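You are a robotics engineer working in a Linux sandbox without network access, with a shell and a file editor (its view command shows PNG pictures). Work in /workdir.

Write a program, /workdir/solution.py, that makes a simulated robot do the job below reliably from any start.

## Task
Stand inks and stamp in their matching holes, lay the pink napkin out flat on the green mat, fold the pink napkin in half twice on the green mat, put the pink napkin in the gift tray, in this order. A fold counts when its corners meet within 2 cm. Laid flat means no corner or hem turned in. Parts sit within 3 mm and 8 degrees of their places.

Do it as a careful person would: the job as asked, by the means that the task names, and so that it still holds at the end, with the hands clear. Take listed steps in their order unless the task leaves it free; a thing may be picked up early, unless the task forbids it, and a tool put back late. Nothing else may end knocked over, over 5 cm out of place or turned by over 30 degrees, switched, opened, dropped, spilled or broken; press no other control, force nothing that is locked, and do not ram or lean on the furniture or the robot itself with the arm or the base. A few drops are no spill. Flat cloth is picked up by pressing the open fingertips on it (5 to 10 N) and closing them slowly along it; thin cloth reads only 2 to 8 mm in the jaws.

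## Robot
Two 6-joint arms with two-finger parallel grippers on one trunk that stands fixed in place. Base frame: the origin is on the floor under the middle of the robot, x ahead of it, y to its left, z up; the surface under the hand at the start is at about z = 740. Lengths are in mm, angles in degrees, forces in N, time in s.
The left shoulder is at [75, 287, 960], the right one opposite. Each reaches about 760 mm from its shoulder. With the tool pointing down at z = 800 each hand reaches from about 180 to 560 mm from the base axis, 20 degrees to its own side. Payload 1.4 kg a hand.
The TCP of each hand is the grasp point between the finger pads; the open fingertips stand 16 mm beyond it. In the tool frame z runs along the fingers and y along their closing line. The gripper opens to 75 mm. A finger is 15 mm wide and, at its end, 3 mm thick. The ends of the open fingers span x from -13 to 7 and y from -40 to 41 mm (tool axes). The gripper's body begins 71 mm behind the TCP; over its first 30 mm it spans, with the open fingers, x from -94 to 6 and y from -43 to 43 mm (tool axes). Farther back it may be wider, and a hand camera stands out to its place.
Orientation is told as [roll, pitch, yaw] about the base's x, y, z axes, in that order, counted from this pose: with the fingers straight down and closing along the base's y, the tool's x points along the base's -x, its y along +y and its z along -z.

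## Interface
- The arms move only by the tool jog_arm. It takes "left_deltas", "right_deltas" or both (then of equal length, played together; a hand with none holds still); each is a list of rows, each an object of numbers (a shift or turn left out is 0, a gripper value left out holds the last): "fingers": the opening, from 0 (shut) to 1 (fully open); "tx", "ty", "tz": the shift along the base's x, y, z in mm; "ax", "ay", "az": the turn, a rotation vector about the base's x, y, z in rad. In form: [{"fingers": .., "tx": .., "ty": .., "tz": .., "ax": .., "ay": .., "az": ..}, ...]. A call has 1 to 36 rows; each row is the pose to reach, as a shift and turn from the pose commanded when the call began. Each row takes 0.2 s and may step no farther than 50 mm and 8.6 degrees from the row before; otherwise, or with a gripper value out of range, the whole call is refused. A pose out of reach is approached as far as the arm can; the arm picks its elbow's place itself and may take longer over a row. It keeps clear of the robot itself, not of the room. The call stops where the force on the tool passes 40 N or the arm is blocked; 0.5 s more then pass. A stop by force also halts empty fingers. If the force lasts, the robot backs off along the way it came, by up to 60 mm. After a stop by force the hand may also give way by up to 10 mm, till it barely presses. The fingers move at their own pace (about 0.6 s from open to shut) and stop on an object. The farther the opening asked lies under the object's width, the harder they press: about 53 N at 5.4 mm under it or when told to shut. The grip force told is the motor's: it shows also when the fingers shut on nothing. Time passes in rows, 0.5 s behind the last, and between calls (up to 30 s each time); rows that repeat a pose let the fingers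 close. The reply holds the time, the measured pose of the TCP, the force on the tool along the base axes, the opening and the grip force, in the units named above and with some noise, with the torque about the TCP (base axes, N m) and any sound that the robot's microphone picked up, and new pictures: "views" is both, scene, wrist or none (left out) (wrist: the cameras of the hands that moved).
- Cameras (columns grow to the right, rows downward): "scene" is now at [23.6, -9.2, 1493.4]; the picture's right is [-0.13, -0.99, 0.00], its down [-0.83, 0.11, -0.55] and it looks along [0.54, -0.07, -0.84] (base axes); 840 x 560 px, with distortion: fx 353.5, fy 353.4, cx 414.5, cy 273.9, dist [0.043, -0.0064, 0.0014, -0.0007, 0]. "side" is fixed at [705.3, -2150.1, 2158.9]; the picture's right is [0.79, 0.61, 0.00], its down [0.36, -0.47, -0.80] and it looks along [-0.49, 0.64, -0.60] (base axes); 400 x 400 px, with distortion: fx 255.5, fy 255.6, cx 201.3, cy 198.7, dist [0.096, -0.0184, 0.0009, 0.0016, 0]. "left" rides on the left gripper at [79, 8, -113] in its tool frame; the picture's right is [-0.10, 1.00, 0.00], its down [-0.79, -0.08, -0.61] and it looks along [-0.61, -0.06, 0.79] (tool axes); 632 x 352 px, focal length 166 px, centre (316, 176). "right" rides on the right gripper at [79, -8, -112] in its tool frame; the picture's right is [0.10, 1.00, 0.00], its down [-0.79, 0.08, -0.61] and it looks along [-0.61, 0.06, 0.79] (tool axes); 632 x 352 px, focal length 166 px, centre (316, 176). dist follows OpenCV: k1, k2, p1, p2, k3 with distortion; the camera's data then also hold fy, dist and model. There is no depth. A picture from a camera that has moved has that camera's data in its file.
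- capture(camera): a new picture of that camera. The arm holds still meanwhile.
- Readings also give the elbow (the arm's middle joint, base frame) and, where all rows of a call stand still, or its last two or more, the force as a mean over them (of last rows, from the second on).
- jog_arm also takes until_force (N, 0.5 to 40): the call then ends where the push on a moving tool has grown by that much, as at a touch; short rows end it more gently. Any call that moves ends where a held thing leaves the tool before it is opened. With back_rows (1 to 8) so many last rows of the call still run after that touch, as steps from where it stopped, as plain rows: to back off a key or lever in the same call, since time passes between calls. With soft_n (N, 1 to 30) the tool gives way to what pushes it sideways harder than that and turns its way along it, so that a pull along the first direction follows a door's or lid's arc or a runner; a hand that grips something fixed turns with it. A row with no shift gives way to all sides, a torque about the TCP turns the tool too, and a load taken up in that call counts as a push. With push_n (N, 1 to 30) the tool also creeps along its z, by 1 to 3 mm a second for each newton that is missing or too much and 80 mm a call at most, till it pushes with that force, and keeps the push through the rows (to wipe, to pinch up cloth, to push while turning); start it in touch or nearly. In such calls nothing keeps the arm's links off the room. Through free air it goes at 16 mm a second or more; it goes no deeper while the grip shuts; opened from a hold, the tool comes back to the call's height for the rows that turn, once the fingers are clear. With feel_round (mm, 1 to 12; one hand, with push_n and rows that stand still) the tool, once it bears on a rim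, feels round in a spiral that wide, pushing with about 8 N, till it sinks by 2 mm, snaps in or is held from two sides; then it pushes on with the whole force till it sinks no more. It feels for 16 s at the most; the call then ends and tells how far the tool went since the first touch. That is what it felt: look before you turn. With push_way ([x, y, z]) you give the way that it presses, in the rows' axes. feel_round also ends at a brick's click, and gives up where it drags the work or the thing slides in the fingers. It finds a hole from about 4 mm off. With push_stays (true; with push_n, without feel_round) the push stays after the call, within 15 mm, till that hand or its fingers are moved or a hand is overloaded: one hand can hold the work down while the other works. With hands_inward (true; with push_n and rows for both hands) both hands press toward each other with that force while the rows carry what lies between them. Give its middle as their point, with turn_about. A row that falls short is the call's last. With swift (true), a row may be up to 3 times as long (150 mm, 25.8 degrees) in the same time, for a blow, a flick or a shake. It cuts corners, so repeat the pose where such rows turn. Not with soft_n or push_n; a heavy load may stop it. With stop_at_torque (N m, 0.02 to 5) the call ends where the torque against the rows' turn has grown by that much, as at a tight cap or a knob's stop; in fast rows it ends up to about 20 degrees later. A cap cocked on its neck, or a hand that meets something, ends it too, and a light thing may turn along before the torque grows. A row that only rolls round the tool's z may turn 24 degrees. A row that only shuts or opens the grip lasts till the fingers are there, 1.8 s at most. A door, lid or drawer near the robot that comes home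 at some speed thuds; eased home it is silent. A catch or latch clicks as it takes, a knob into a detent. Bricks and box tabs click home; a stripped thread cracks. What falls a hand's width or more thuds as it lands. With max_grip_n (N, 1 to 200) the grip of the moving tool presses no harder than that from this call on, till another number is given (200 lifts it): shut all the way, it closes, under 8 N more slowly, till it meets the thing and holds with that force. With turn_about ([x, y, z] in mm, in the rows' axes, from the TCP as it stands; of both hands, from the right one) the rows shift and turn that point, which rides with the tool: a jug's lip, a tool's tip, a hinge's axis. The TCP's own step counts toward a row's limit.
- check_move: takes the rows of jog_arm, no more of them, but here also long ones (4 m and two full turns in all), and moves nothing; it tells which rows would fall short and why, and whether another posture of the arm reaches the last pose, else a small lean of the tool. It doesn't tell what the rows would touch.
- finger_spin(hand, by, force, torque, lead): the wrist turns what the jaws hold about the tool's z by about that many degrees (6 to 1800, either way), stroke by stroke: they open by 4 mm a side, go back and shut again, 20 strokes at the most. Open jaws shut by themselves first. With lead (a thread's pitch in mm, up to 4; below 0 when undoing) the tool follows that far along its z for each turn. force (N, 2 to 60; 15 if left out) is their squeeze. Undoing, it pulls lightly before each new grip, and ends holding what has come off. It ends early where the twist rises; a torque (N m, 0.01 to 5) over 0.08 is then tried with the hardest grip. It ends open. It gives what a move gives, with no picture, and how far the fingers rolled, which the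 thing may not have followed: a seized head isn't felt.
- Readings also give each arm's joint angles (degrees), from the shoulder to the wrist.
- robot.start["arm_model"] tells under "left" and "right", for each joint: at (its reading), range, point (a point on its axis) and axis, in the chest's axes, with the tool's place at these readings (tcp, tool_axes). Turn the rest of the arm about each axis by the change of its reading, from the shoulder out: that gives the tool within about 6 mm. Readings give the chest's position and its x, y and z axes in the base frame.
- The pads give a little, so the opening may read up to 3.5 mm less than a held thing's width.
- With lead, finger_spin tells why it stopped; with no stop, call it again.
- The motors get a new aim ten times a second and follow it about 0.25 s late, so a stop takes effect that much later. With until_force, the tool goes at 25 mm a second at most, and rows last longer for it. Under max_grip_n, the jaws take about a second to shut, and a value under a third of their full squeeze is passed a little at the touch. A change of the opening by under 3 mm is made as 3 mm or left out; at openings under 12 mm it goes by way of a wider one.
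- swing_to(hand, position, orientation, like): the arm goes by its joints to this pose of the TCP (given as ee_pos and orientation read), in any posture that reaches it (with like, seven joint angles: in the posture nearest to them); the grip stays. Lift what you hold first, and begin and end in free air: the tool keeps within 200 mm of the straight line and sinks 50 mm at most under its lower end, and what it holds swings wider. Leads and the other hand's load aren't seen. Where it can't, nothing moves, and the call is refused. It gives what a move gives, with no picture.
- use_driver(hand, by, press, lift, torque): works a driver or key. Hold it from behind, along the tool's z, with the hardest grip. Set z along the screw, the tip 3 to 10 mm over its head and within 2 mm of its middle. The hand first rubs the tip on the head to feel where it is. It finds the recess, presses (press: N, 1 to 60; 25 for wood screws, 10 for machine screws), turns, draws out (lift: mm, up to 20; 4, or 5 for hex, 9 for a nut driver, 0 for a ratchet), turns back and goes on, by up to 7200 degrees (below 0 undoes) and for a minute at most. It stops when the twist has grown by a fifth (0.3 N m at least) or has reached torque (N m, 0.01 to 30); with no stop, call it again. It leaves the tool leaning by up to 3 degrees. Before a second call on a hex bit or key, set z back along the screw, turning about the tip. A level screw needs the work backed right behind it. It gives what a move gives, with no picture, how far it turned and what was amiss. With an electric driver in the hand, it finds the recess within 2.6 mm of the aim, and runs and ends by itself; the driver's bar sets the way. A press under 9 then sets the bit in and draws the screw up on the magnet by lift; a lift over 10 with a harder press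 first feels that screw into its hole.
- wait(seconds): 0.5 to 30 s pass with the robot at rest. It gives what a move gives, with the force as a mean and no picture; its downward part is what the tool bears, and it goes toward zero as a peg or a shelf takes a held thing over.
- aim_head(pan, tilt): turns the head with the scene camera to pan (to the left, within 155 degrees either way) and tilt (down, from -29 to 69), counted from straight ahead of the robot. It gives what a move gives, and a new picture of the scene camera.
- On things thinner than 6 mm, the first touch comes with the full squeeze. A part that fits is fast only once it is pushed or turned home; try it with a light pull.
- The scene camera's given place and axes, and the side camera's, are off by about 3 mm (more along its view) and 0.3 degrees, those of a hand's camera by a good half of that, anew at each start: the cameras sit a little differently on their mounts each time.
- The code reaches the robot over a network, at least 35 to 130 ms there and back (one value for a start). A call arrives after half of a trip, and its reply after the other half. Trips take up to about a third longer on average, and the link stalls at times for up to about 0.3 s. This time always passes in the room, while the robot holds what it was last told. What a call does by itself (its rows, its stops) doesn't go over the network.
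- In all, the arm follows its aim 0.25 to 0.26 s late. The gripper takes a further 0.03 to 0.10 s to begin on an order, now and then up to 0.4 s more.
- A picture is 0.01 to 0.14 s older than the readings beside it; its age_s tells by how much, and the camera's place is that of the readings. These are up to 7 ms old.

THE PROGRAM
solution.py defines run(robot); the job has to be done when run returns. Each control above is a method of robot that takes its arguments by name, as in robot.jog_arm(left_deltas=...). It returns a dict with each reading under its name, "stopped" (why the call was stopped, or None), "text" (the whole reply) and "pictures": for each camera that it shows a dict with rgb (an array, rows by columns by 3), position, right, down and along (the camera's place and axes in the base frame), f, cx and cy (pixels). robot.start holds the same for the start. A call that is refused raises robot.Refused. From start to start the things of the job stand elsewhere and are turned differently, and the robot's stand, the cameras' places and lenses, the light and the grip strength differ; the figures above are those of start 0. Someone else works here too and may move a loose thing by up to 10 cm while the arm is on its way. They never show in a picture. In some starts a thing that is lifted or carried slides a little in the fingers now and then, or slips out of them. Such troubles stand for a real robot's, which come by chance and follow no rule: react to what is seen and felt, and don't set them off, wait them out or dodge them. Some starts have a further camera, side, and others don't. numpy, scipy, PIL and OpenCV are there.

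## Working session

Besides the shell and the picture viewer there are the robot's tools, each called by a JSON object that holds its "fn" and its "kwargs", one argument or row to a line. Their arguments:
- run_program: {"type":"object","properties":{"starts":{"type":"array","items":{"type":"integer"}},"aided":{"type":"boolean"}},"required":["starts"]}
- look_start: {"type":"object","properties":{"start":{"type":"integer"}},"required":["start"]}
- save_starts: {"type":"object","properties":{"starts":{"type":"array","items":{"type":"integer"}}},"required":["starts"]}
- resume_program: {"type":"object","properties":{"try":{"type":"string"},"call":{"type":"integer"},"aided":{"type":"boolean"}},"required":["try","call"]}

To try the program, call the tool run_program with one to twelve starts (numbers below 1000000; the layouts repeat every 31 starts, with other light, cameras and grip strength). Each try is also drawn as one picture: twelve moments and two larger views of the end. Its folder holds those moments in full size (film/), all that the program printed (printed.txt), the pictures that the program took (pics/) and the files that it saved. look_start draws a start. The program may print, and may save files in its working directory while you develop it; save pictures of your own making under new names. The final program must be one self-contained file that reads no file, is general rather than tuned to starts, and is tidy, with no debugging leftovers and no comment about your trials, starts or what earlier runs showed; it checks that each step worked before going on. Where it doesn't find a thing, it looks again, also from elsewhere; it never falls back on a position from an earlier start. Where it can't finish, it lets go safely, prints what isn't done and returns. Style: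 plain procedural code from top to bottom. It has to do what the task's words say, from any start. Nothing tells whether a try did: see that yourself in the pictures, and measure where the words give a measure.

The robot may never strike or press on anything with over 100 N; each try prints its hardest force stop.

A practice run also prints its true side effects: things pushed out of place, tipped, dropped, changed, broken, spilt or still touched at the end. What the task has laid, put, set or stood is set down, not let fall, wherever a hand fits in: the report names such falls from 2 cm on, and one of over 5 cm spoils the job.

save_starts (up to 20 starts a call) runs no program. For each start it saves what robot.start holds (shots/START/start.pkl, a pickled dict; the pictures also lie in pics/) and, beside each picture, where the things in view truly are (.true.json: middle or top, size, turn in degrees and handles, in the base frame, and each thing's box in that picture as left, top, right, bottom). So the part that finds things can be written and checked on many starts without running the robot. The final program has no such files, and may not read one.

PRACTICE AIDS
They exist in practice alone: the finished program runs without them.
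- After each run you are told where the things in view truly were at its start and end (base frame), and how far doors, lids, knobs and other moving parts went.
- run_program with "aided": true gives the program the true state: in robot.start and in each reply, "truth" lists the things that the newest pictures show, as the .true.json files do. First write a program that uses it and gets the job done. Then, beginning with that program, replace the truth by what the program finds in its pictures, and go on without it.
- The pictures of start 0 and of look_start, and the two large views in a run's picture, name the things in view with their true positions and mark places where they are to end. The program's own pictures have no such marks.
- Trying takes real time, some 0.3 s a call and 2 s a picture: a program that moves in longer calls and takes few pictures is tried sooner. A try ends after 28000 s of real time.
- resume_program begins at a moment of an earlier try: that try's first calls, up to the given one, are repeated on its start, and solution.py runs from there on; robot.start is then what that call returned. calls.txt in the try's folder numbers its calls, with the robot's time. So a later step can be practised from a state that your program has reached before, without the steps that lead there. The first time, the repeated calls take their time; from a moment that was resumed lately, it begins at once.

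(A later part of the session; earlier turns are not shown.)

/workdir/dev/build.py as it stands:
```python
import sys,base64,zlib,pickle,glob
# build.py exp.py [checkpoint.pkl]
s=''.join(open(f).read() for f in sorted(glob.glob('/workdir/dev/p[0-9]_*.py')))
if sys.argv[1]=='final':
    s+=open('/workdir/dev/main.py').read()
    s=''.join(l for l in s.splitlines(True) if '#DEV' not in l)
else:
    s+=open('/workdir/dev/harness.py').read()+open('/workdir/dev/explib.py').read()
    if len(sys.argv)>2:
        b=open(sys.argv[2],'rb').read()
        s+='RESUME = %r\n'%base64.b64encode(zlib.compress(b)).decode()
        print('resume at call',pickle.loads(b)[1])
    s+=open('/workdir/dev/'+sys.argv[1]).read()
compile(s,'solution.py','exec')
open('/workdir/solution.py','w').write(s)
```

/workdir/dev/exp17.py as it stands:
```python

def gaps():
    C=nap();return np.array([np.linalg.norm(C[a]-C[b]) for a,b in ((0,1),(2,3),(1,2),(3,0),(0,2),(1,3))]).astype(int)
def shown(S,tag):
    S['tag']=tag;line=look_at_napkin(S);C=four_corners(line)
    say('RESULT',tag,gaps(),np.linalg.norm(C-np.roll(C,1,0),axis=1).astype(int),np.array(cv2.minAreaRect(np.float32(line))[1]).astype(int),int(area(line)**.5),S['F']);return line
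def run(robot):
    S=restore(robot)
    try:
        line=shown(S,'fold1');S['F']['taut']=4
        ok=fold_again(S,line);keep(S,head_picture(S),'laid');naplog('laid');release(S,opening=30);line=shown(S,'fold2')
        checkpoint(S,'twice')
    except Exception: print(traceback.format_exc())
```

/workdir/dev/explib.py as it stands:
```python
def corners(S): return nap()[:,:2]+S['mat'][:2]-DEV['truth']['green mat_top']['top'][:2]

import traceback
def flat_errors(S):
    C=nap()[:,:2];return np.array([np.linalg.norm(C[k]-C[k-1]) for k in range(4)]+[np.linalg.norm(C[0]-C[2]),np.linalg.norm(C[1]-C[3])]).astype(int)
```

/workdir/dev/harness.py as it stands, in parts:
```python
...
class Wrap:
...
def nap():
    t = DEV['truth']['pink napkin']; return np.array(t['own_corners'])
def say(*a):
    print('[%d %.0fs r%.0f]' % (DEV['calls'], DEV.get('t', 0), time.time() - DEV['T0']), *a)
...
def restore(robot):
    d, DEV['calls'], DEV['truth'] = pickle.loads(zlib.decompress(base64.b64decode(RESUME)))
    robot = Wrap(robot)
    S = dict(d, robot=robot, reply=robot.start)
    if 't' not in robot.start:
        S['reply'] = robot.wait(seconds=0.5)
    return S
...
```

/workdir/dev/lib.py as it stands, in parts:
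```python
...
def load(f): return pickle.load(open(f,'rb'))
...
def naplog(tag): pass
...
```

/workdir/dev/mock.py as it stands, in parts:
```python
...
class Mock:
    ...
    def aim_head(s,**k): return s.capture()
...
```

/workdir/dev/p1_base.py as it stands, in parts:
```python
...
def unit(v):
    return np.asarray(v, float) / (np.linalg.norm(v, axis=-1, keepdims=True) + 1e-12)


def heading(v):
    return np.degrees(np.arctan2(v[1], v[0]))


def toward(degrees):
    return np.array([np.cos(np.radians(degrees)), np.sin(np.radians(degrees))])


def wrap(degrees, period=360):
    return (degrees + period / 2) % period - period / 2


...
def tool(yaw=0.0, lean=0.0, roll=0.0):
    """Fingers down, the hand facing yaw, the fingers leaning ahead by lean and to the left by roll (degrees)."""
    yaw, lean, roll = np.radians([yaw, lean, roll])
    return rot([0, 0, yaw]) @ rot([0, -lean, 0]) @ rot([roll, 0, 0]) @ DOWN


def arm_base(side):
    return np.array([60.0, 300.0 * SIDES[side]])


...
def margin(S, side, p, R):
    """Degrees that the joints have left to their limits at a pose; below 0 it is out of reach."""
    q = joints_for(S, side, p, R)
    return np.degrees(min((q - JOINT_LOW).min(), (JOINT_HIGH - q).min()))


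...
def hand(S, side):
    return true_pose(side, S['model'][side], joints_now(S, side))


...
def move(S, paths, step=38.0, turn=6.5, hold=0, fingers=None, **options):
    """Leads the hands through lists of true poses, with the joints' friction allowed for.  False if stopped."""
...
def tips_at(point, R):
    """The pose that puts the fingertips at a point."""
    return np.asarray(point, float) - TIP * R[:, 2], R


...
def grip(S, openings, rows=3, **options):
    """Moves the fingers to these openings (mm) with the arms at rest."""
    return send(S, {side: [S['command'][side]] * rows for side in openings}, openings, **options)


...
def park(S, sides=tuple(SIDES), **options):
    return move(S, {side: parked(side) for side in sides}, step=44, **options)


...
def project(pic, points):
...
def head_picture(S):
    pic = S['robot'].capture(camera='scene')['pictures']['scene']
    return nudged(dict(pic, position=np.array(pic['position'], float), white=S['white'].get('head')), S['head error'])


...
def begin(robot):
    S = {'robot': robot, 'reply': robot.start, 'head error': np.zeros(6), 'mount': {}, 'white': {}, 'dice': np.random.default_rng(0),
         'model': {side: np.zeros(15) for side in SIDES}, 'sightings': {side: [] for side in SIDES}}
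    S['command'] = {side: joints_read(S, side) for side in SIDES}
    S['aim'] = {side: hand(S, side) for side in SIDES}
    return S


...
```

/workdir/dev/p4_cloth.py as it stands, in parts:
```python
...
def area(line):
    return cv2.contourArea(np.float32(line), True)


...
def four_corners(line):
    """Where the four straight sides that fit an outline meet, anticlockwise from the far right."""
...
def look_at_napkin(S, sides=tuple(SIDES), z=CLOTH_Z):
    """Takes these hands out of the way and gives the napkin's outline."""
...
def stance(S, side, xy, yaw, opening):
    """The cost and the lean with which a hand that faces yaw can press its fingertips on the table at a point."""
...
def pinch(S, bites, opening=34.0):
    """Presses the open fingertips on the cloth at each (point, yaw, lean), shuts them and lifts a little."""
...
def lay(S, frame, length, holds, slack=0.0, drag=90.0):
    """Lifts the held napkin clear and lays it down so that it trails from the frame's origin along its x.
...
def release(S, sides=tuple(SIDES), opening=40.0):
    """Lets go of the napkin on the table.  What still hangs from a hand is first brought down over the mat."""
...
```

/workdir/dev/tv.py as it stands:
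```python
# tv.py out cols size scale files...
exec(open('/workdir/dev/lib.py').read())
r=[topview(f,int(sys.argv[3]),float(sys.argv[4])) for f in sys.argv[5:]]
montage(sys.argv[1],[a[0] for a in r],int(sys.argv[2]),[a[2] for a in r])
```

```bash
cd /workdir; python3 dev/build.py exp17.py runs/024_start2/ck_once0.pkl; V=1 python3 dev/mock.py runs/024_start2/ck_once0.pkl runs/024_start2/p398_head_fold1.pkl | cut -c1-200
```

```text
resume at call 398
[399 0s r0] fold1 open 0.5 top 754.0 [[361, 33, 745], [357, 32, 748], [352, -275, 747], [360, -279, 743]] 
[399 0s r0] RESULT fold1 [  5   9 307 312 308 311] [157 317 160 313] [320 160] 223 {'taut': 4, 'opening': 36, 'drag': 35, 'inset': 4, 'turn': 0}
    right 15 [ 494. -123.  819.] [ 19.  62. -46. -17.   2. -22.] 34.0
    right 3 [ 490. -132.  766.] [ 19.  65. -40. -24.   1. -23.] 34.0
    right 3 [ 491. -125.  751.] [ 19.  66. -38. -28.   2. -22.] 34.0
    right 2 [ 497. -129.  757.] [ 19.  66. -40. -27.   1. -23.] 34.0
    right 2 [ 492. -125.  752.] [ 19.  66. -38. -28.   2. -22.] 34.0
    right 2 [ 497. -129.  757.] [ 19.  66. -40. -27.   1. -23.] 34.0
    right 6 [ 479. -137.  707.] [ 19.  71. -36. -31.  -0. -22.] 34.0
    right 7 [ 479. -137.  707.] [ 19.  71. -36. -31.  -0. -22.] 1.5
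    right 6 [ 501. -123.  792.] [ 19.  63. -41. -24.   2. -23.] 1.5
[408 15s r0] pinch [('right', array([ 495. , -122.3,   -0.2,    3. ]))] [array([-15.3, -10. ,   0. ])] [array([-15.3, -10. ])] [1.5]
    right 11 [ 493. -128.  755.] [  3.  66. -20. -49.  55.  -8.] 1.5
    right 2 [ 504. -126.  780.] [  3.  63. -21. -48.  53.  -9.] 1.5
    right 2 [ 492. -128.  759.] [  3.  66. -20. -48.  55.  -8.] 1.5
    left 16 [ 374. -119.  807.] [-52.  69. -58. -18.   8.  50.] 34.0
    left 2 [ 381. -115.  785.] [-52.  67. -49. -26.  10.  49.] 34.0
    left 3 [ 368. -110.  730.] [-52.  72. -46. -31.   9.  50.] 34.0
    left 2 [ 383. -117.  765.] [-52.  68. -47. -30.  10.  49.] 34.0
    left 2 [ 370. -112.  738.] [-52.  71. -46. -31.   9.  50.] 34.0
    left 2 [ 383. -117.  765.] [-52.  68. -47. -30.  10.  49.] 34.0
    left 6 [356. -91. 698.] [-52.  74. -44. -31.   9.  50.] 34.0
    left 7 [356. -91. 698.] [-52.  74. -44. -31.   9.  50.] 1.5
    left 7 [ 381. -121.  791.] [-52.  67. -50. -27.   9.  49.] 1.5
[421 34s r0] pinch [('left', array([ 375.8, -122.1,   -0.2,   15. ]))] [array([-19.9,  23.8,   0. ])] [array([-19.9,  23.8])] [1.5]
    left 7 [ 378. -116.  796.] [-40.  50.  -8. -68. -28.  43.] 1.5
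    right 7 [ 504. -125.  805.] [  8.  56. -23. -40.  36. -13.] 1.5
[423 36s r0] fold again right [345.   15.5  -1.6] 59.642264452868986
    left 11 [ 285. -205.  915.] [-56.  42. -22. -49. -19.  59.] 1.5
    right 11 [ 404. -210.  924.] [ -4.  28.  -2. -23.  38.   2.] 1.5
    left 2 [ 283. -201.  897.] [-56.  43. -21. -51. -20.  58.] 1.5
    right 2 [ 413. -211.  913.] [ -3.  31.  -4. -24.  37.   0.] 1.5
[425 40s r0] up run 226 wider 0 open 0.5 top 754.0 [[361, 33, 745], [357, 32, 748], [352, -275, 747], [360, -279, 743]] 
    left 13 [281.  20. 767.] [-33.  29.  41. -92. -31.  35.] 1.5
    right 13 [413.  10. 752.] [ 27.  51.   0. -68.  31. -35.] 1.5
[427 43s r0] laid open 0.5 top 754.0 [[361, 33, 745], [357, 32, 748], [352, -275, 747], [360, -279, 743]] 
    left 2 [284.  18. 747.] [-33.  33.  39. -93. -30.  37.] 1.5
    right 2 [411.   8. 760.] [ 27.  50.   2. -70.  33. -34.] 1.5
    left 3 [284.  18. 747.] [-33.  33.  39. -93. -30.  37.] 30.0
    right 3 [411.   8. 760.] [ 27.  50.   2. -70.  33. -34.] 30.0
    left 3 [286.  17. 825.] [-33.  19.  37. -78. -31.  36.] 30.0
    right 3 [416.  11. 832.] [ 27.  42.  -2. -58.  31. -35.] 30.0
    left 15 [ 280.  301. 1121.] [  1. -24.  -1. -10.  -2.  -4.] 30.0
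    right 15 [ 277. -398. 1117.] [-26. -20.  -2. -11.   2.  -1.] 30.0
[432 50s r0] fold2 open 0.5 top 754.0 [[361, 33, 745], [357, 32, 748], [352, -275, 747], [360, -279, 743]] 
[432 50s r0] RESULT fold2 [  5   9 307 312 308 311] [157 317 160 313] [320 160] 223 {'taut': 4, 'opening': 36, 'drag': 35, 'inset': 4, 'turn': 0}
[432 50s r0] checkpoint twice
```

{"fn": "resume_program", "kwargs": {
  "try": "024_start2",
  "call": 398,
  "aided": true
}}

```text
start 2: the program ran to its end; ended at 700 s after 33 calls; force stops 0; side effects: none; picture: runs/025_start2/film.png
truly, at the start (base frame, mm): gift tray middle [388.0, 220.0, 754.0], turned -149.0 degrees; blue ink bottle middle [219.0, -226.0, 769.0], turned 35.0 degrees; red ink bottle middle [311.0, -356.0, 769.0], turned 108.0 degrees; yellow ink bottle middle [404.0, -383.0, 769.0], turned -34.0 degrees; green ink bottle middle [259.0, -396.0, 769.0], turned 0.0 degrees; snowflake stamp middle [424.0, -454.0, 767.0], turned 18.0 degrees; pink napkin middle [561.0, -326.0, 756.0], its own corners [[530.0, -233.0, 744.0], [513.0, -313.0, 741.0], [552.0, -492.0, 741.0], [644.0, -270.0, 741.0]], 32% lying open; green mat top [425.0, -100.0, 742.0], turned -90.0 degrees; gift tray top [405.0, 194.0, 746.0], turned -149.0 degrees
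truly, at the end (base frame, mm): gift tray middle [377.0, 218.0, 754.0], turned -144.0 degrees; blue ink bottle middle [380.0, 351.0, 773.0], turned -173.0 degrees; red ink bottle middle [348.0, 328.0, 773.0], turned -107.0 degrees; yellow ink bottle middle [317.0, 305.0, 773.0], turned 114.0 degrees; green ink bottle middle [285.0, 282.0, 773.0], turned 155.0 degrees; snowflake stamp middle [252.0, 258.0, 771.0], turned -178.0 degrees; pink napkin middle [348.0, -44.0, 746.0], its own corners [[290.0, -122.0, 743.0], [279.0, -109.0, 743.0], [263.0, -118.0, 747.0], [271.0, -124.0, 743.0]], 27% lying open; green mat top [425.0, -100.0, 742.0], turned -90.0 degrees; gift tray top [395.0, 193.0, 746.0], turned -144.0 degrees; green album page middle [347.0, -615.0, 755.0], turned -87.0 degrees
[399 644s r692] fold1 open 0.5 top 754.0 [[361, 33, 745], [357, 32, 748], [352, -275, 747], [360, -279, 743]] 
[399 644s r692] RESULT fold1 [  5   9 307 312 308 311] [158 317 160 313] [320 160] 223 {'taut': 4, 'opening': 36, 'drag': 35, 'inset': 4, 'turn': 0}
[408 659s r727] pinch [('right', array([ 495. , -122.3,   -0.1,    3. ]))] [array([-2.8, -0.9, 10.4])] [array([-3.3,  1. ])] [1.8]
[420 683s r829] pinch [('left', array([ 375.7, -122.2,   -0.1,   15. ]))] [array([-0.9,  1.6, 11.1])] [array([-1.7,  1.3])] [2.6]
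[422 685s r841] fold again right [345.   15.5  -1.6] 59.62822326582144
[424 689s r860] up run 226 wider 0 open 0.09 top 926.0 [[281, -180, 771], [270, -180, 787], [261, -233, 780], [270, -223, 773]] 
[426 692s r879] laid open 0.26 top 770.0 [[289, -123, 743], [278, -110, 743], [259, -120, 747], [267, -125, 743]] 
[431 700s r900] fold2 open 0.27 top 764.0 [[290, -122, 743], [279, -109, 743], [263, -118, 747], [271, -124, 743]] 
[431 700s r900] RESULT fold2 [17 10 18 19 27 17] [175 161 150 159] [162 172] 160 {'taut': 4, 'opening': 36, 'drag': 35, 'inset': 4, 'turn': 0}
[431 700s r900] checkpoint twice
```

```bash
cd /workdir; python3 dev/tv.py /tmp/a.png 4 480 0.8 runs/025_start2/p*_head_{first,second,laid,fold2}.pkl
```

```text
(no output)
```

View /tmp/a.png

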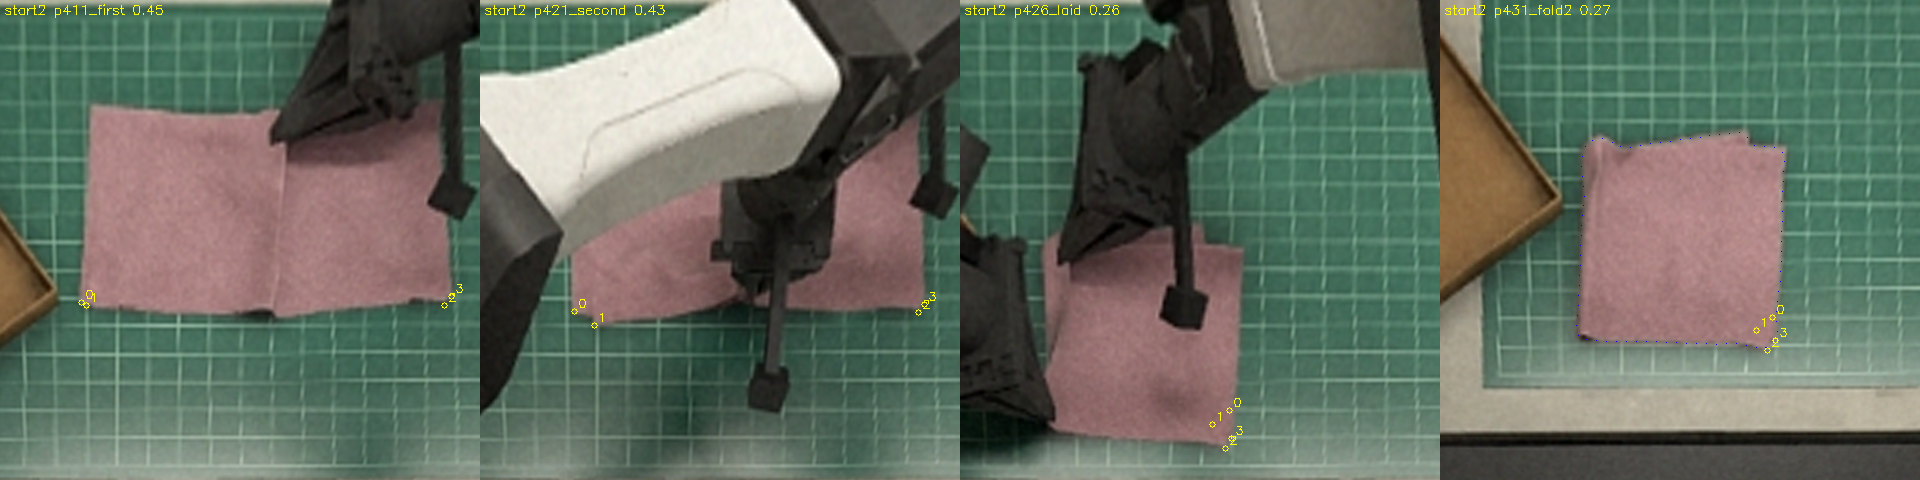

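```bash
cd /workdir; cat >> dev/explib.py <<'E'
def gaps():
    C=nap();return np.array([np.linalg.norm(C[a]-C[b]) for a,b in ((0,1),(2,3),(1,2),(3,0),(0,2),(1,3))]).astype(int)
def shown(S,tag):
    S['tag']=tag;line=look_at_napkin(S);C=four_corners(line)
    say('RESULT',tag,gaps(),np.linalg.norm(C-np.roll(C,1,0),axis=1).astype(int),np.array(cv2.minAreaRect(np.float32(line))[1]).astype(int),int(area(line)**.5),S.get('F'));return line
E
cat > dev/exp18.py <<'E'
V=2
def run(robot):
    S=restore(robot)
    try:
        line=shown(S,'fold2');C=four_corners(line);c=C.mean(0)
        if V==2:
            spot=C[3]+36*unit(c-C[3]);yaw=heading(C[3]-c)+90;length=195
        yaw=heading(spot-arm_base('left'))+wrap(yaw-heading(spot-arm_base('left')),180)
        pinch(S,{'left':(spot,yaw,stance(S,'left',spot,yaw,30)[1])},30)
        way=np.radians(heading(c-spot))
        frame=np.r_[np.array([420,-60])-100*toward(np.degrees(way)),way]
        lay(S,frame,length,{'left':(0,yaw,0)},drag=45);naplog('laid')
        release(S,opening=30);line=shown(S,'carry')
    except Exception: print(traceback.format_exc())
E
python3 dev/build.py exp18.py runs/025_start2/ck_twice.pkl; python3 dev/mock.py runs/025_start2/ck_twice.pkl runs/025_start2/p431_head_fold2.pkl | cut -c1-200
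```

```text
resume at call 431
[432 0s r0] fold2 open 0.27 top 764.0 [[290, -122, 743], [279, -109, 743], [263, -118, 747], [271, -124, 743]] 
[432 0s r0] RESULT fold2 [17 10 18 19 27 17] [175 161 150 159] [162 172] 160 {'taut': 4, 'opening': 36, 'drag': 35, 'inset': 4, 'turn': 0}
[441 14s r0] pinch [('left', array([ 293.6, -100.4,  -47.5,    3. ]))] [array([-7.3, 16.4,  0. ])] [array([-7.3, 16.4])] [1.5]
[443 19s r0] up run 240 wider 0 open 0.27 top 764.0 [[290, -122, 743], [279, -109, 743], [263, -118, 747], [271, -124, 743]] 
[444 23s r0] laid open 0.27 top 764.0 [[290, -122, 743], [279, -109, 743], [263, -118, 747], [271, -124, 743]] 
[449 30s r0] carry open 0.27 top 764.0 [[290, -122, 743], [279, -109, 743], [263, -118, 747], [271, -124, 743]] 
[449 30s r0] RESULT carry [17 10 18 19 27 17] [175 161 150 159] [162 172] 160 {'taut': 4, 'opening': 36, 'drag': 35, 'inset': 4, 'turn': 0}
```

{"fn": "resume_program", "kwargs": {
  "try": "025_start2",
  "call": 431,
  "aided": true
}}

```text
start 2: the program ran to its end; ended at 750 s after 20 calls; force stops 0; side effects: none; picture: runs/026_start2/film.png
truly, at the start (base frame, mm): gift tray middle [388.0, 220.0, 754.0], turned -149.0 degrees; blue ink bottle middle [219.0, -226.0, 769.0], turned 35.0 degrees; red ink bottle middle [311.0, -356.0, 769.0], turned 108.0 degrees; yellow ink bottle middle [404.0, -383.0, 769.0], turned -34.0 degrees; green ink bottle middle [259.0, -396.0, 769.0], turned 0.0 degrees; snowflake stamp middle [424.0, -454.0, 767.0], turned 18.0 degrees; pink napkin middle [561.0, -326.0, 756.0], its own corners [[530.0, -233.0, 744.0], [513.0, -313.0, 741.0], [552.0, -492.0, 741.0], [644.0, -270.0, 741.0]], 32% lying open; green mat top [425.0, -100.0, 742.0],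 turned -90.0 degrees; gift tray top [405.0, 194.0, 746.0], turned -149.0 degrees
truly, at the end (base frame, mm): gift tray middle [377.0, 218.0, 754.0], turned -144.0 degrees; blue ink bottle middle [380.0, 351.0, 773.0], turned -173.0 degrees; red ink bottle middle [348.0, 328.0, 773.0], turned -107.0 degrees; yellow ink bottle middle [317.0, 305.0, 773.0], turned 114.0 degrees; green ink bottle middle [285.0, 282.0, 773.0], turned 155.0 degrees; snowflake stamp middle [252.0, 258.0, 771.0], turned -178.0 degrees; pink napkin middle [347.0, -42.0, 745.0], its own corners [[297.0, -118.0, 743.0], [286.0, -105.0, 743.0], [266.0, -118.0, 743.0], [275.0, -121.0, 743.0]], 26% lying open; green mat top [425.0, -100.0, 742.0], turned -90.0 degrees; gift tray top [395.0, 193.0, 746.0], turned -144.0 degrees; green album page middle [347.0, -615.0, 755.0], turned -87.0 degrees
[432 700s r147] fold2 open 0.27 top 764.0 [[290, -122, 743], [279, -109, 743], [263, -118, 747], [271, -124, 743]] 
[432 700s r147] RESULT fold2 [17 10 18 19 27 17] [175 162 150 159] [162 172] 160 {'taut': 4, 'opening': 36, 'drag': 35, 'inset': 4, 'turn': 0}
stopped: stopped in row 6 (left hand): the held thing left the tool; the commanded pose is now the measured one
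[443 733s r233] pinch [('left', array([ 293.9, -100.1,  -47.5,    3. ]))] [array([ 0.1, -1.5, 13. ])] [array([ 0.1, -1.6])] [0.0]
[445 737s r236] up run 240 wider 0 open 0.27 top 762.0 [[290, -120, 743], [281, -106, 743], [262, -118, 743], [269, -122, 743]] 
[446 741s r239] laid open 0.27 top 762.0 [[290, -120, 743], [281, -106, 743], [262, -118, 743], [269, -122, 743]] 
[451 750s r251] carry open 0.26 top 763.0 [[297, -118, 743], [286, -105, 743], [266, -118, 743], [275, -121, 743]] 
[451 750s r251] RESULT carry [17  9 23 22 31 19] [179 167 155 156] [173 166] 162 {'taut': 4, 'opening': 36, 'drag': 35, 'inset': 4, 'turn': 0}
```

```bash
cd /workdir; cat > dev/exp18.py <<'E'
V=1
def run(robot):
    S=restore(robot)
    try:
        line=shown(S,'fold2');C=four_corners(line);c=C.mean(0)
        for k in range(3):
            if V==2:
                spot=C[3]+(46+4*k)*unit(c-C[3]);yaw=heading(C[3]-c)+90;length=185;op=38+3*k
            if V==1:
                spot=(C[1]+C[2])/2;spot=spot+(18+3*k)*unit(c-spot);yaw=heading(c-spot);length=142;op=40+4*k
            yaw=heading(spot-arm_base('left'))+wrap(yaw-heading(spot-arm_base('left')),180)
            if pinch(S,{'left':(spot,yaw,stance(S,'left',spot,yaw,op)[1])},op): break
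            grip(S,{'left':op})
        way=np.radians(heading(c-spot))
        frame=np.r_[np.array([420,-60])-100*toward(np.degrees(way)),way]
        lay(S,frame,length,{'left':(0,yaw,0)},drag=45);naplog('laid')
        release(S,opening=op);line=shown(S,'carry')
    except Exception: print(traceback.format_exc())
E
python3 dev/build.py exp18.py runs/025_start2/ck_twice.pkl
```

```text
resume at call 431
```

{"fn": "resume_program", "kwargs": {
  "try": "025_start2",
  "call": 431,
  "aided": true
}}

```text
start 2: the program ran to its end; ended at 731 s after 18 calls; force stops 0; side effects: none; picture: runs/027_start2/film.png
truly, at the start (base frame, mm): gift tray middle [388.0, 220.0, 754.0], turned -149.0 degrees; blue ink bottle middle [219.0, -226.0, 769.0], turned 35.0 degrees; red ink bottle middle [311.0, -356.0, 769.0], turned 108.0 degrees; yellow ink bottle middle [404.0, -383.0, 769.0], turned -34.0 degrees; green ink bottle middle [259.0, -396.0, 769.0], turned 0.0 degrees; snowflake stamp middle [424.0, -454.0, 767.0], turned 18.0 degrees; pink napkin middle [561.0, -326.0, 756.0], its own corners [[530.0, -233.0, 744.0], [513.0, -313.0, 741.0], [552.0, -492.0, 741.0], [644.0, -270.0, 741.0]], 32% lying open; green mat top [425.0, -100.0, 742.0], turned -90.0 degrees; gift tray top [405.0, 194.0, 746.0], turned -149.0 degrees
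truly, at the end (base frame, mm): gift tray middle [377.0, 218.0, 754.0], turned -144.0 degrees; blue ink bottle middle [380.0, 351.0, 773.0], turned -173.0 degrees; red ink bottle middle [348.0, 328.0, 773.0], turned -107.0 degrees; yellow ink bottle middle [317.0, 305.0, 773.0], turned 114.0 degrees; green ink bottle middle [285.0, 282.0, 773.0], turned 155.0 degrees; snowflake stamp middle [252.0, 258.0, 771.0], turned -178.0 degrees; pink napkin middle [411.0, -35.0, 757.0], its own corners [[369.0, -98.0, 743.0], [414.0, -61.0, 743.0], [394.0, -89.0, 762.0], [355.0, -103.0, 743.0]], 21% lying open; green mat top [425.0, -100.0, 742.0], turned -90.0 degrees; gift tray top [395.0, 193.0, 746.0], turned -144.0 degrees; green album page middle [347.0, -615.0, 755.0], turned -87.0 degrees
[432 700s r2] fold2 open 0.27 top 764.0 [[290, -122, 743], [279, -109, 743], [263, -118, 747], [271, -124, 743]] 
[432 700s r2] RESULT fold2 [17 10 18 19 27 17] [175 161 150 159] [162 171] 160 {'taut': 4, 'opening': 36, 'drag': 35, 'inset': 4, 'turn': 0}
[441 716s r37] pinch [('left', array([347.4,  13.8, -87. ,   3. ]))] [array([ 2.7, -1.7, 10.7])] [array([-1. , -1.5])] [1.8]
[443 720s r50] up run 187 wider 0 open 0.15 top 920.0 [[353, -120, 743], [406, -78, 743], [403, -183, 785], [340, -115, 743]] 
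[444 723s r63] laid open 0.2 top 793.0 [[369, -99, 743], [414, -61, 743], [393, -88, 765], [355, -103, 743]] 
[449 731s r79] carry open 0.21 top 792.0 [[369, -98, 743], [414, -61, 743], [394, -89, 762], [355, -103, 743]] 
[449 731s r79] RESULT carry [58 45 39 14 32 72] [146 167 133 153] [179 142] 143 {'taut': 4, 'opening': 36, 'drag': 35, 'inset': 4, 'turn': 0}
```

```bash
cd /workdir; sed -i 's/^V=1/V=2/' dev/exp18.py; python3 dev/build.py exp18.py runs/025_start2/ck_twice.pkl
```

```text
resume at call 431
```

{"fn": "resume_program", "kwargs": {
  "try": "025_start2",
  "call": 431,
  "aided": true
}}

```text
start 2: the program ran to its end; ended at 730 s after 18 calls; force stops 0; side effects: none; picture: runs/028_start2/film.png
truly, at the start (base frame, mm): gift tray middle [388.0, 220.0, 754.0], turned -149.0 degrees; blue ink bottle middle [219.0, -226.0, 769.0], turned 35.0 degrees; red ink bottle middle [311.0, -356.0, 769.0], turned 108.0 degrees; yellow ink bottle middle [404.0, -383.0, 769.0], turned -34.0 degrees; green ink bottle middle [259.0, -396.0, 769.0], turned 0.0 degrees; snowflake stamp middle [424.0, -454.0, 767.0], turned 18.0 degrees; pink napkin middle [561.0, -326.0, 756.0], its own corners [[530.0, -233.0, 744.0], [513.0, -313.0, 741.0], [552.0, -492.0, 741.0], [644.0, -270.0, 741.0]], 32% lying open; green mat top [425.0, -100.0, 742.0], turned -90.0 degrees; gift tray top [405.0, 194.0, 746.0], turned -149.0 degrees
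truly, at the end (base frame, mm): gift tray middle [377.0, 218.0, 754.0], turned -144.0 degrees; blue ink bottle middle [380.0, 351.0, 773.0], turned -173.0 degrees; red ink bottle middle [348.0, 328.0, 773.0], turned -107.0 degrees; yellow ink bottle middle [317.0, 305.0, 773.0], turned 114.0 degrees; green ink bottle middle [285.0, 282.0, 773.0], turned 155.0 degrees; snowflake stamp middle [252.0, 258.0, 771.0], turned -178.0 degrees; pink napkin middle [412.0, -41.0, 750.0], its own corners [[355.0, 6.0, 743.0], [358.0, 26.0, 744.0], [303.0, -127.0, 743.0], [344.0, -75.0, 743.0]], 28% lying open; green mat top [425.0, -100.0, 742.0], turned -90.0 degrees; gift tray top [395.0, 193.0, 746.0], turned -144.0 degrees; green album page middle [347.0, -615.0, 755.0], turned -87.0 degrees
[432 700s r2] fold2 open 0.27 top 764.0 [[290, -122, 743], [279, -109, 743], [263, -118, 747], [271, -124, 743]] 
[432 700s r2] RESULT fold2 [17 10 18 19 27 17] [175 161 150 159] [162 171] 160 {'taut': 4, 'opening': 36, 'drag': 35, 'inset': 4, 'turn': 0}
[441 714s r30] pinch [('left', array([301.2, -93.6, -47.5,   3. ]))] [array([ 0.5,  0.4, 10.5])] [array([-0.8, -0.6])] [1.3]
[443 718s r45] up run 230 wider 0 open 0.19 top 945.0 [[358, 13, 743], [359, 28, 743], [490, 29, 916], [485, 32, 902]] 
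[444 723s r62] laid open 0.27 top 778.0 [[356, 7, 743], [358, 26, 744], [309, -119, 748], [345, -79, 743]] 
[449 730s r76] carry open 0.28 top 777.0 [[355, 6, 743], [358, 26, 744], [303, -127, 743], [344, -75, 743]] 
[449 730s r76] RESULT carry [ 20  66 162  81 142 101] [206 100 172 238] [219 170] 165 {'taut': 4, 'opening': 36, 'drag': 35, 'inset': 4, 'turn': 0}
```

```bash
cd /workdir; python3 dev/tv.py /tmp/a.png 4 420 0.8 runs/02{6,7,8}_start2/p*_head_carry.pkl
```

```text
(no output)
```

View /tmp/a.png

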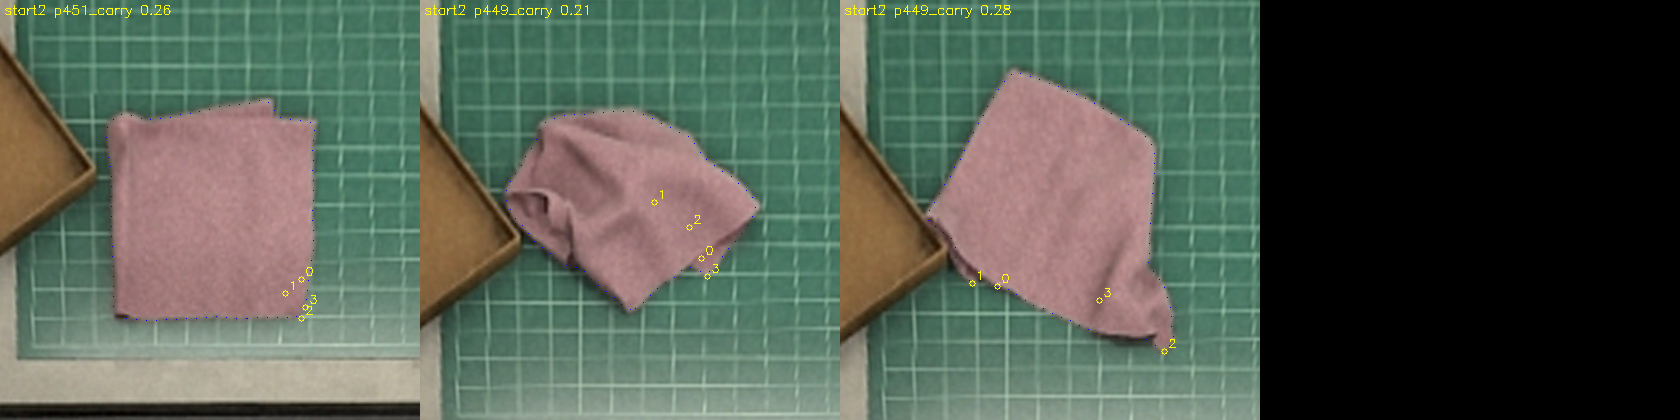

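```bash
cd /workdir; cat > dev/exp19.py <<'E'
def run(robot):
    S=begin(Wrap(robot));park(S,['right']);robot.aim_head(pan=10,tilt=35);ims=[]
    for op in (0,30):
        for yaw,lean,roll in ((0,60,-70),(-90,-45,0),(0,85,0),(-90,60,0)):
            pose=tips_at([300,40,1230],tool(yaw,lean,roll));print(yaw,lean,roll,margin(S,'left',*pose))
            move(S,{'left':pose},hold=2,fingers={'left':op})
            pic=head_picture(S);p,R=hand(S,'left');c=project(pic,p+R@[-30,0,-40]).astype(int)
            im=cv2.copyMakeBorder(pic['rgb'],200,200,200,200,0)[c[1]+100:c[1]+300,c[0]+100:c[0]+300]
            ims.append(cv2.resize((255*(im/255)**0.55).astype(np.uint8),(500,500),interpolation=cv2.INTER_CUBIC))
    cv2.imwrite('fingers.png',np.vstack([np.hstack(ims[:4]),np.hstack(ims[4:])])[...,::-1])
E
python3 dev/build.py exp19.py
```

```text
(no output)
```

{"fn": "run_program", "kwargs": {
  "starts": [2],
  "aided": true
}}

```text
start 2: the program ran to its end; ended at 42 s after 18 calls; force stops 0; side effects: none; picture: runs/029_start2/film.png
truly, at the start (base frame, mm): gift tray middle [388.0, 220.0, 754.0], turned -149.0 degrees; blue ink bottle middle [219.0, -226.0, 769.0], turned 35.0 degrees; red ink bottle middle [311.0, -356.0, 769.0], turned 108.0 degrees; yellow ink bottle middle [404.0, -383.0, 769.0], turned -34.0 degrees; green ink bottle middle [259.0, -396.0, 769.0], turned 0.0 degrees; snowflake stamp middle [424.0, -454.0, 767.0], turned 18.0 degrees; pink napkin middle [561.0, -326.0, 756.0], its own corners [[530.0, -233.0, 744.0], [513.0, -313.0, 741.0], [552.0, -492.0, 741.0], [644.0, -270.0, 741.0]], 32% lying open; green mat top [425.0, -100.0, 742.0], turned -90.0 degrees; gift tray top [405.0, 194.0, 746.0], turned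 -149.0 degrees
truly, at the end (base frame, mm): gift tray middle [388.0, 220.0, 754.0], turned -149.0 degrees; blue ink bottle middle [219.0, -226.0, 769.0], turned 35.0 degrees; red ink bottle middle [311.0, -356.0, 769.0], turned 108.0 degrees; yellow ink bottle middle [404.0, -383.0, 769.0], turned -34.0 degrees; green ink bottle middle [259.0, -396.0, 769.0], turned 0.0 degrees; snowflake stamp middle [424.0, -454.0, 767.0], turned 18.0 degrees; pink napkin middle [561.0, -326.0, 756.0], its own corners [[530.0, -233.0, 744.0], [513.0, -313.0, 741.0], [552.0, -492.0, 741.0], [644.0, -270.0, 741.0]], 32% lying open; green mat top [425.0, -100.0, 742.0], turned -90.0 degrees; gift tray top [405.0, 194.0, 746.0], turned -149.0 degrees; green album page middle [347.0, -615.0, 755.0], turned -87.0 degrees
0 60 -70 31.564454824244855
-90 -45 0 -71.79787647315636
0 85 0 4.342590887719537
-90 60 0 -4.227145558876725
0 60 -70 31.564454824244855
-90 -45 0 -71.79787647315636
0 85 0 4.342590887719537
-90 60 0 -4.227145558876725
```

View /workdir/runs/029_start2/fingers.png

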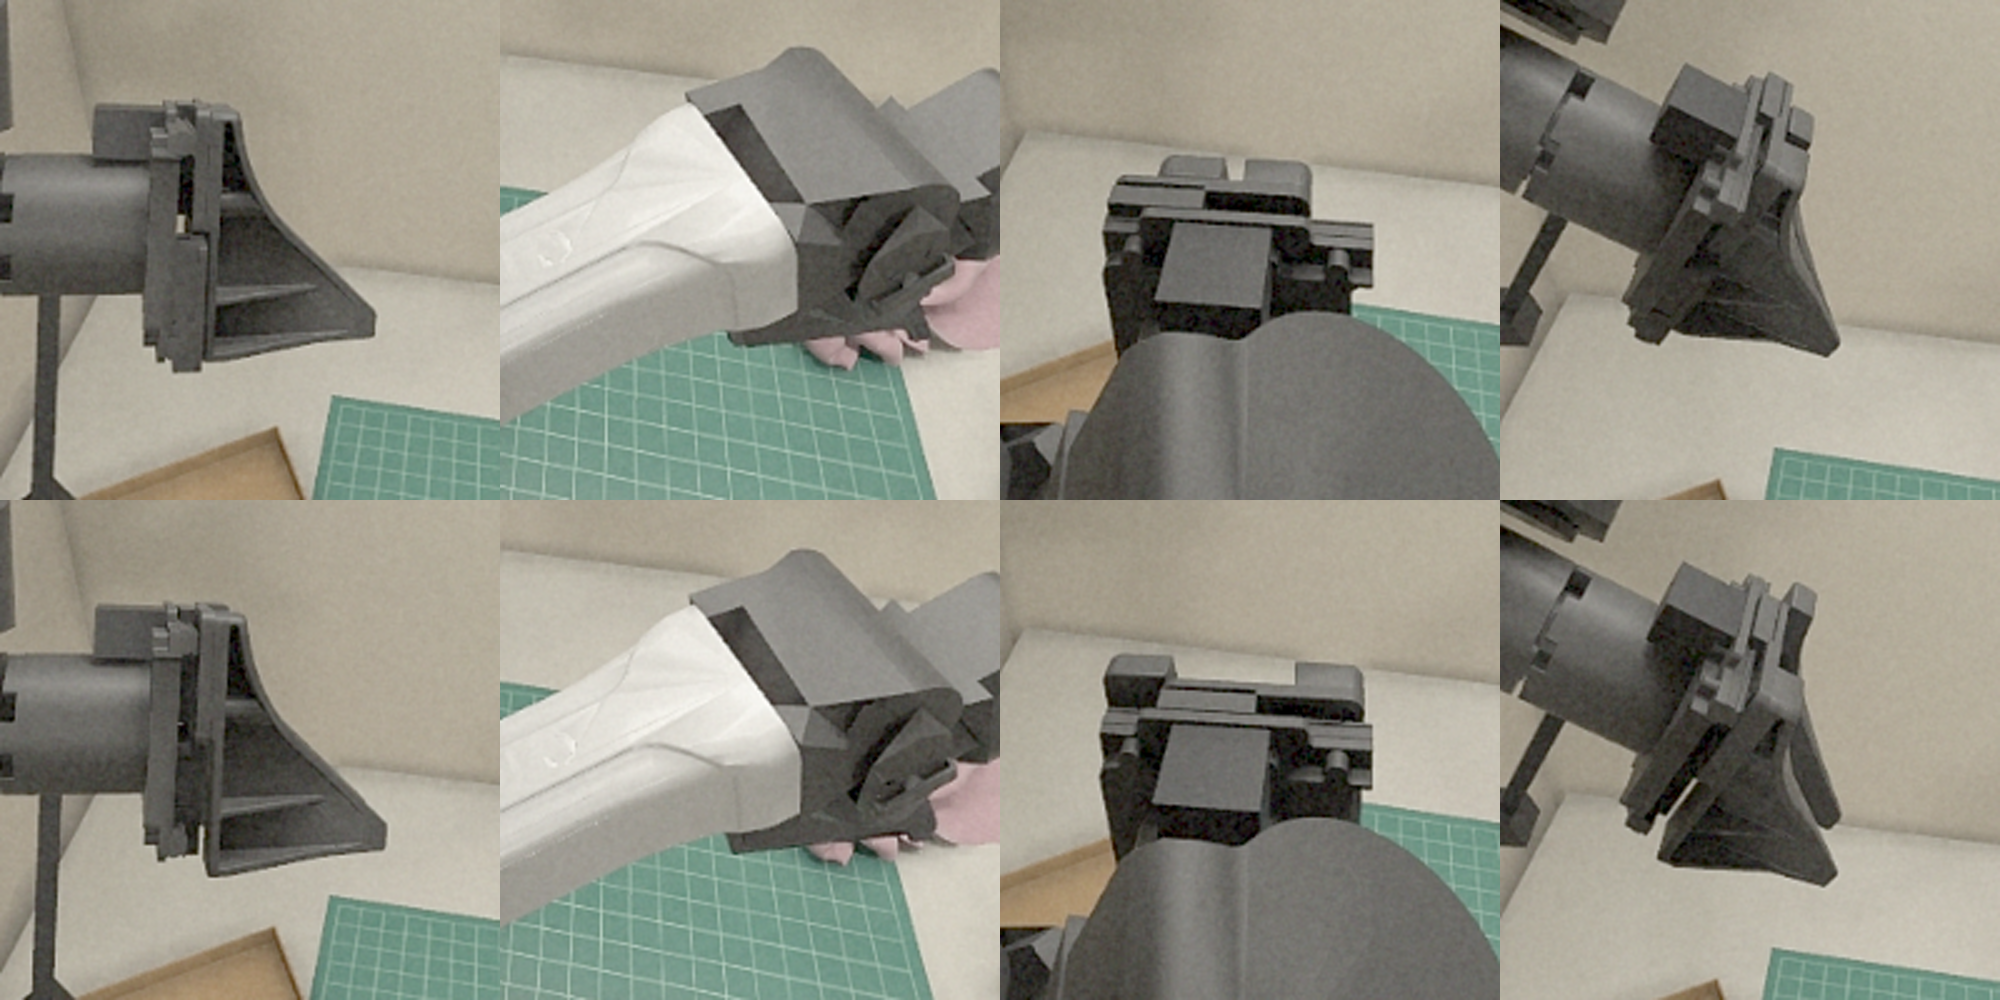

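View /workdir/runs/024_start7/film.png

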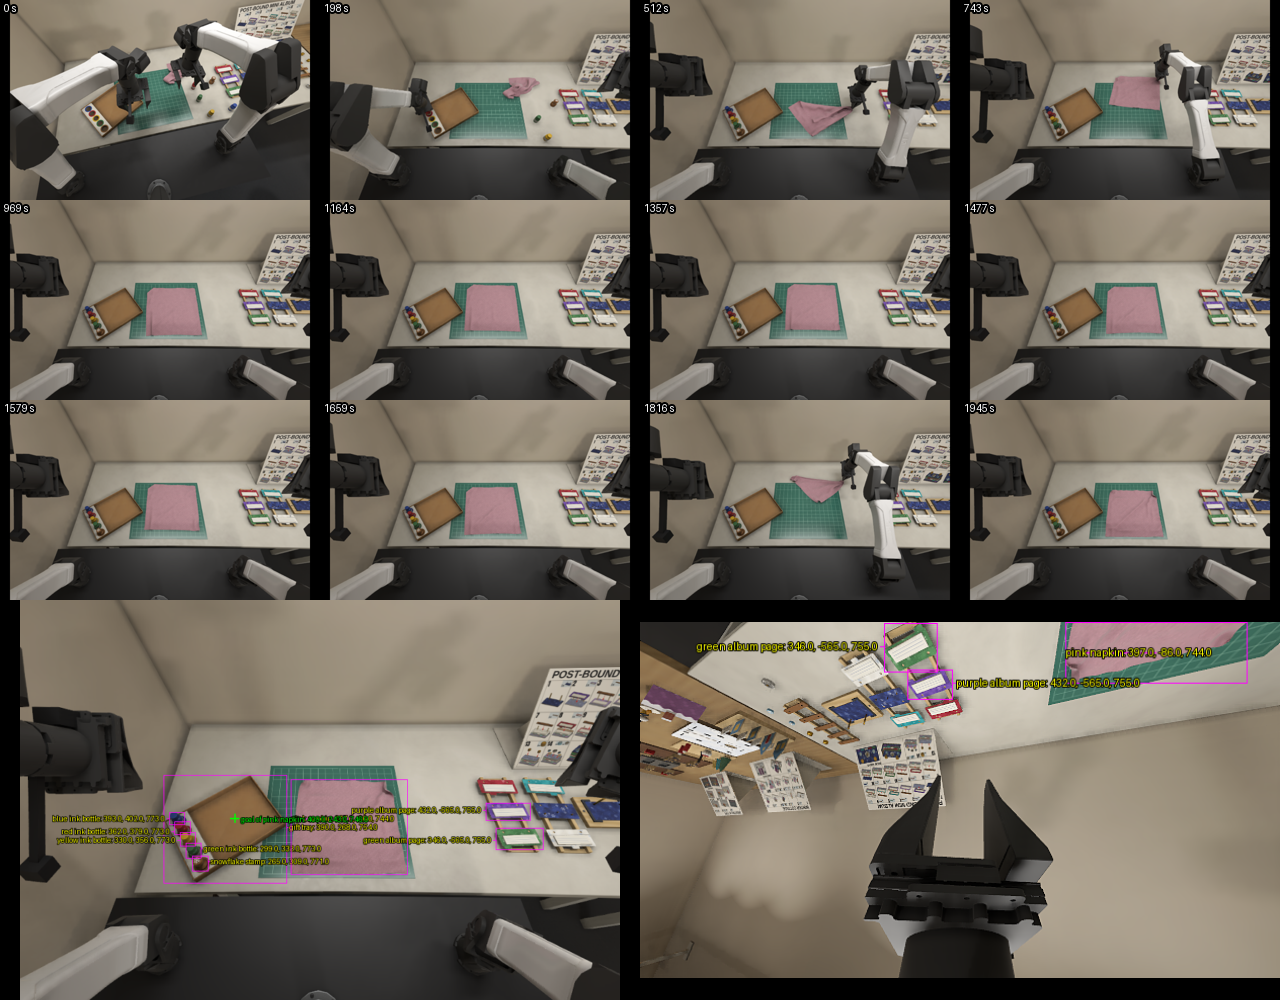

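```bash
cd /workdir; grep -hE "slide tray|wall|tray now" runs/024_start{7,11,16}/printed.txt | cut -c1-200; sed -n 1,22p dev/p2_see.py; python3 - <<'E'
import pickle
d,c,T=pickle.load(open('runs/024_start7/ck_parts.pkl','rb'))
for k in ('gift tray','gift tray_top','blue ink bottle','green mat_top'): print(T[k])
E
```

```text
[295 436s r425] slide tray [ 0.  95.5] 5.586132142632194 [332.3  77.1] -54.00000000000002 3
[302 447s r433] wall 2.5 [ 0.9 -1.8  0.4]
[308 458s r446] tray now [392.1 267.2   3.8]
[293 423s r409] slide tray [ 0.  54.4] 4.252543925483606 [482.2 167.2] -16.098169107334122 3
[301 435s r418] wall 2.5 [ 1.5 -0.9 -0.4]
[306 443s r429] tray now [470.5 329.6   4.4]
[298 436s r403] slide tray [ 0.  81.9] 5.070460791633561 [512.5 167.9] -23.482817112233654 3
[306 448s r413] wall 2.4 [ 0.1 -1.2  0.6]
[312 458s r423] tray now [563.4 343.8   4.3]


# ---------------------------------------------------------------- finding the inks, the stamp and the tray

# Hue (degrees), its spread and the saturation of each colour, with the table taken as white.
COLOURS = {'blue': (-133, 25, 0.45), 'red': (-3, 13, 0.45), 'yellow': (46, 9, 0.55), 'green': (126, 27, 0.28),
           'brown': (28, 10, 0.42), 'pink': (-32, 24, 0.13)}
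# The parts' shapes as (radius, height) from the foot up: sides and ends of the coloured outline, arcs that show as
# edges (1: the far half, -1: the near half), heights of solid colour and of the label, and (height, width) to grip at.
INK = {'radius': 13, 'sides': [(13, 5), (13, 31), (13, 34), (13, 37), (10, 50), (10, 53), (10, 56)],
       'ends': [(10, 58, 1), (13, 1.5, -1)], 'arcs': [(13, 9.4, -1), (13, 28.2, -1), (10, 58, -1)],
       'solid': (33, 42, 50), 'label': (15, 22), 'grips': ((28, 26), (44, 20))}
STAMP = {'radius': 15, 'sides': [(15, 6), (15, 11), (15, 16), (15, 21), (7.7, 33), (12, 47), (12, 50)],
         'ends': [(11, 53, 1), (15, 3, -1)], 'arcs': [(15, 22, -1)],
         'solid': (10, 20, 32), 'label': (), 'grips': ((32, 23), (40, 23))}
PARTS = {'blue': INK, 'red': INK, 'yellow': INK, 'green': INK, 'brown': STAMP}
# The tray in its own frame: outer half size, the holes with their rings' outer radii, and the free floor.
TRAY_HALF = np.array([105.0, 140.0])
HOLES = {'blue': (-80.3, -106.3), 'red': (-41.2, -106.3), 'yellow': (-2.0, -106.3), 'green': (37.1, -106.3),
         'brown': (78.3, -106.3)}
RINGS = {'blue': 18.7, 'red': 18.7, 'yellow': 18.7, 'green': 18.7, 'brown': 20.7}
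FLOOR_MIDDLE = np.array([0.0, 31.0])
{'name': 'gift tray', 'centre': [390.0, 171.0, 755.0], 'size': [210.0, 280.0, 26.0], 'yaw': -144.0, 'tilt': 1, 'foot_top_z': [740.0, 770.0]}
{'name': 'gift tray', 'top': [408.0, 146.0, 746.0], 'size': [202.0, 210.0], 'yaw': -144.0}
{'name': 'blue ink bottle', 'centre': [394.0, 304.0, 773.0], 'size': [26.0, 26.0, 58.0], 'yaw': -38.0, 'tilt': 1, 'foot_top_z': [744.0, 803.0]}
{'name': 'green mat', 'top': [425.0, -50.0, 742.0], 'size': [420.0, 380.0], 'yaw': -90.0}
```

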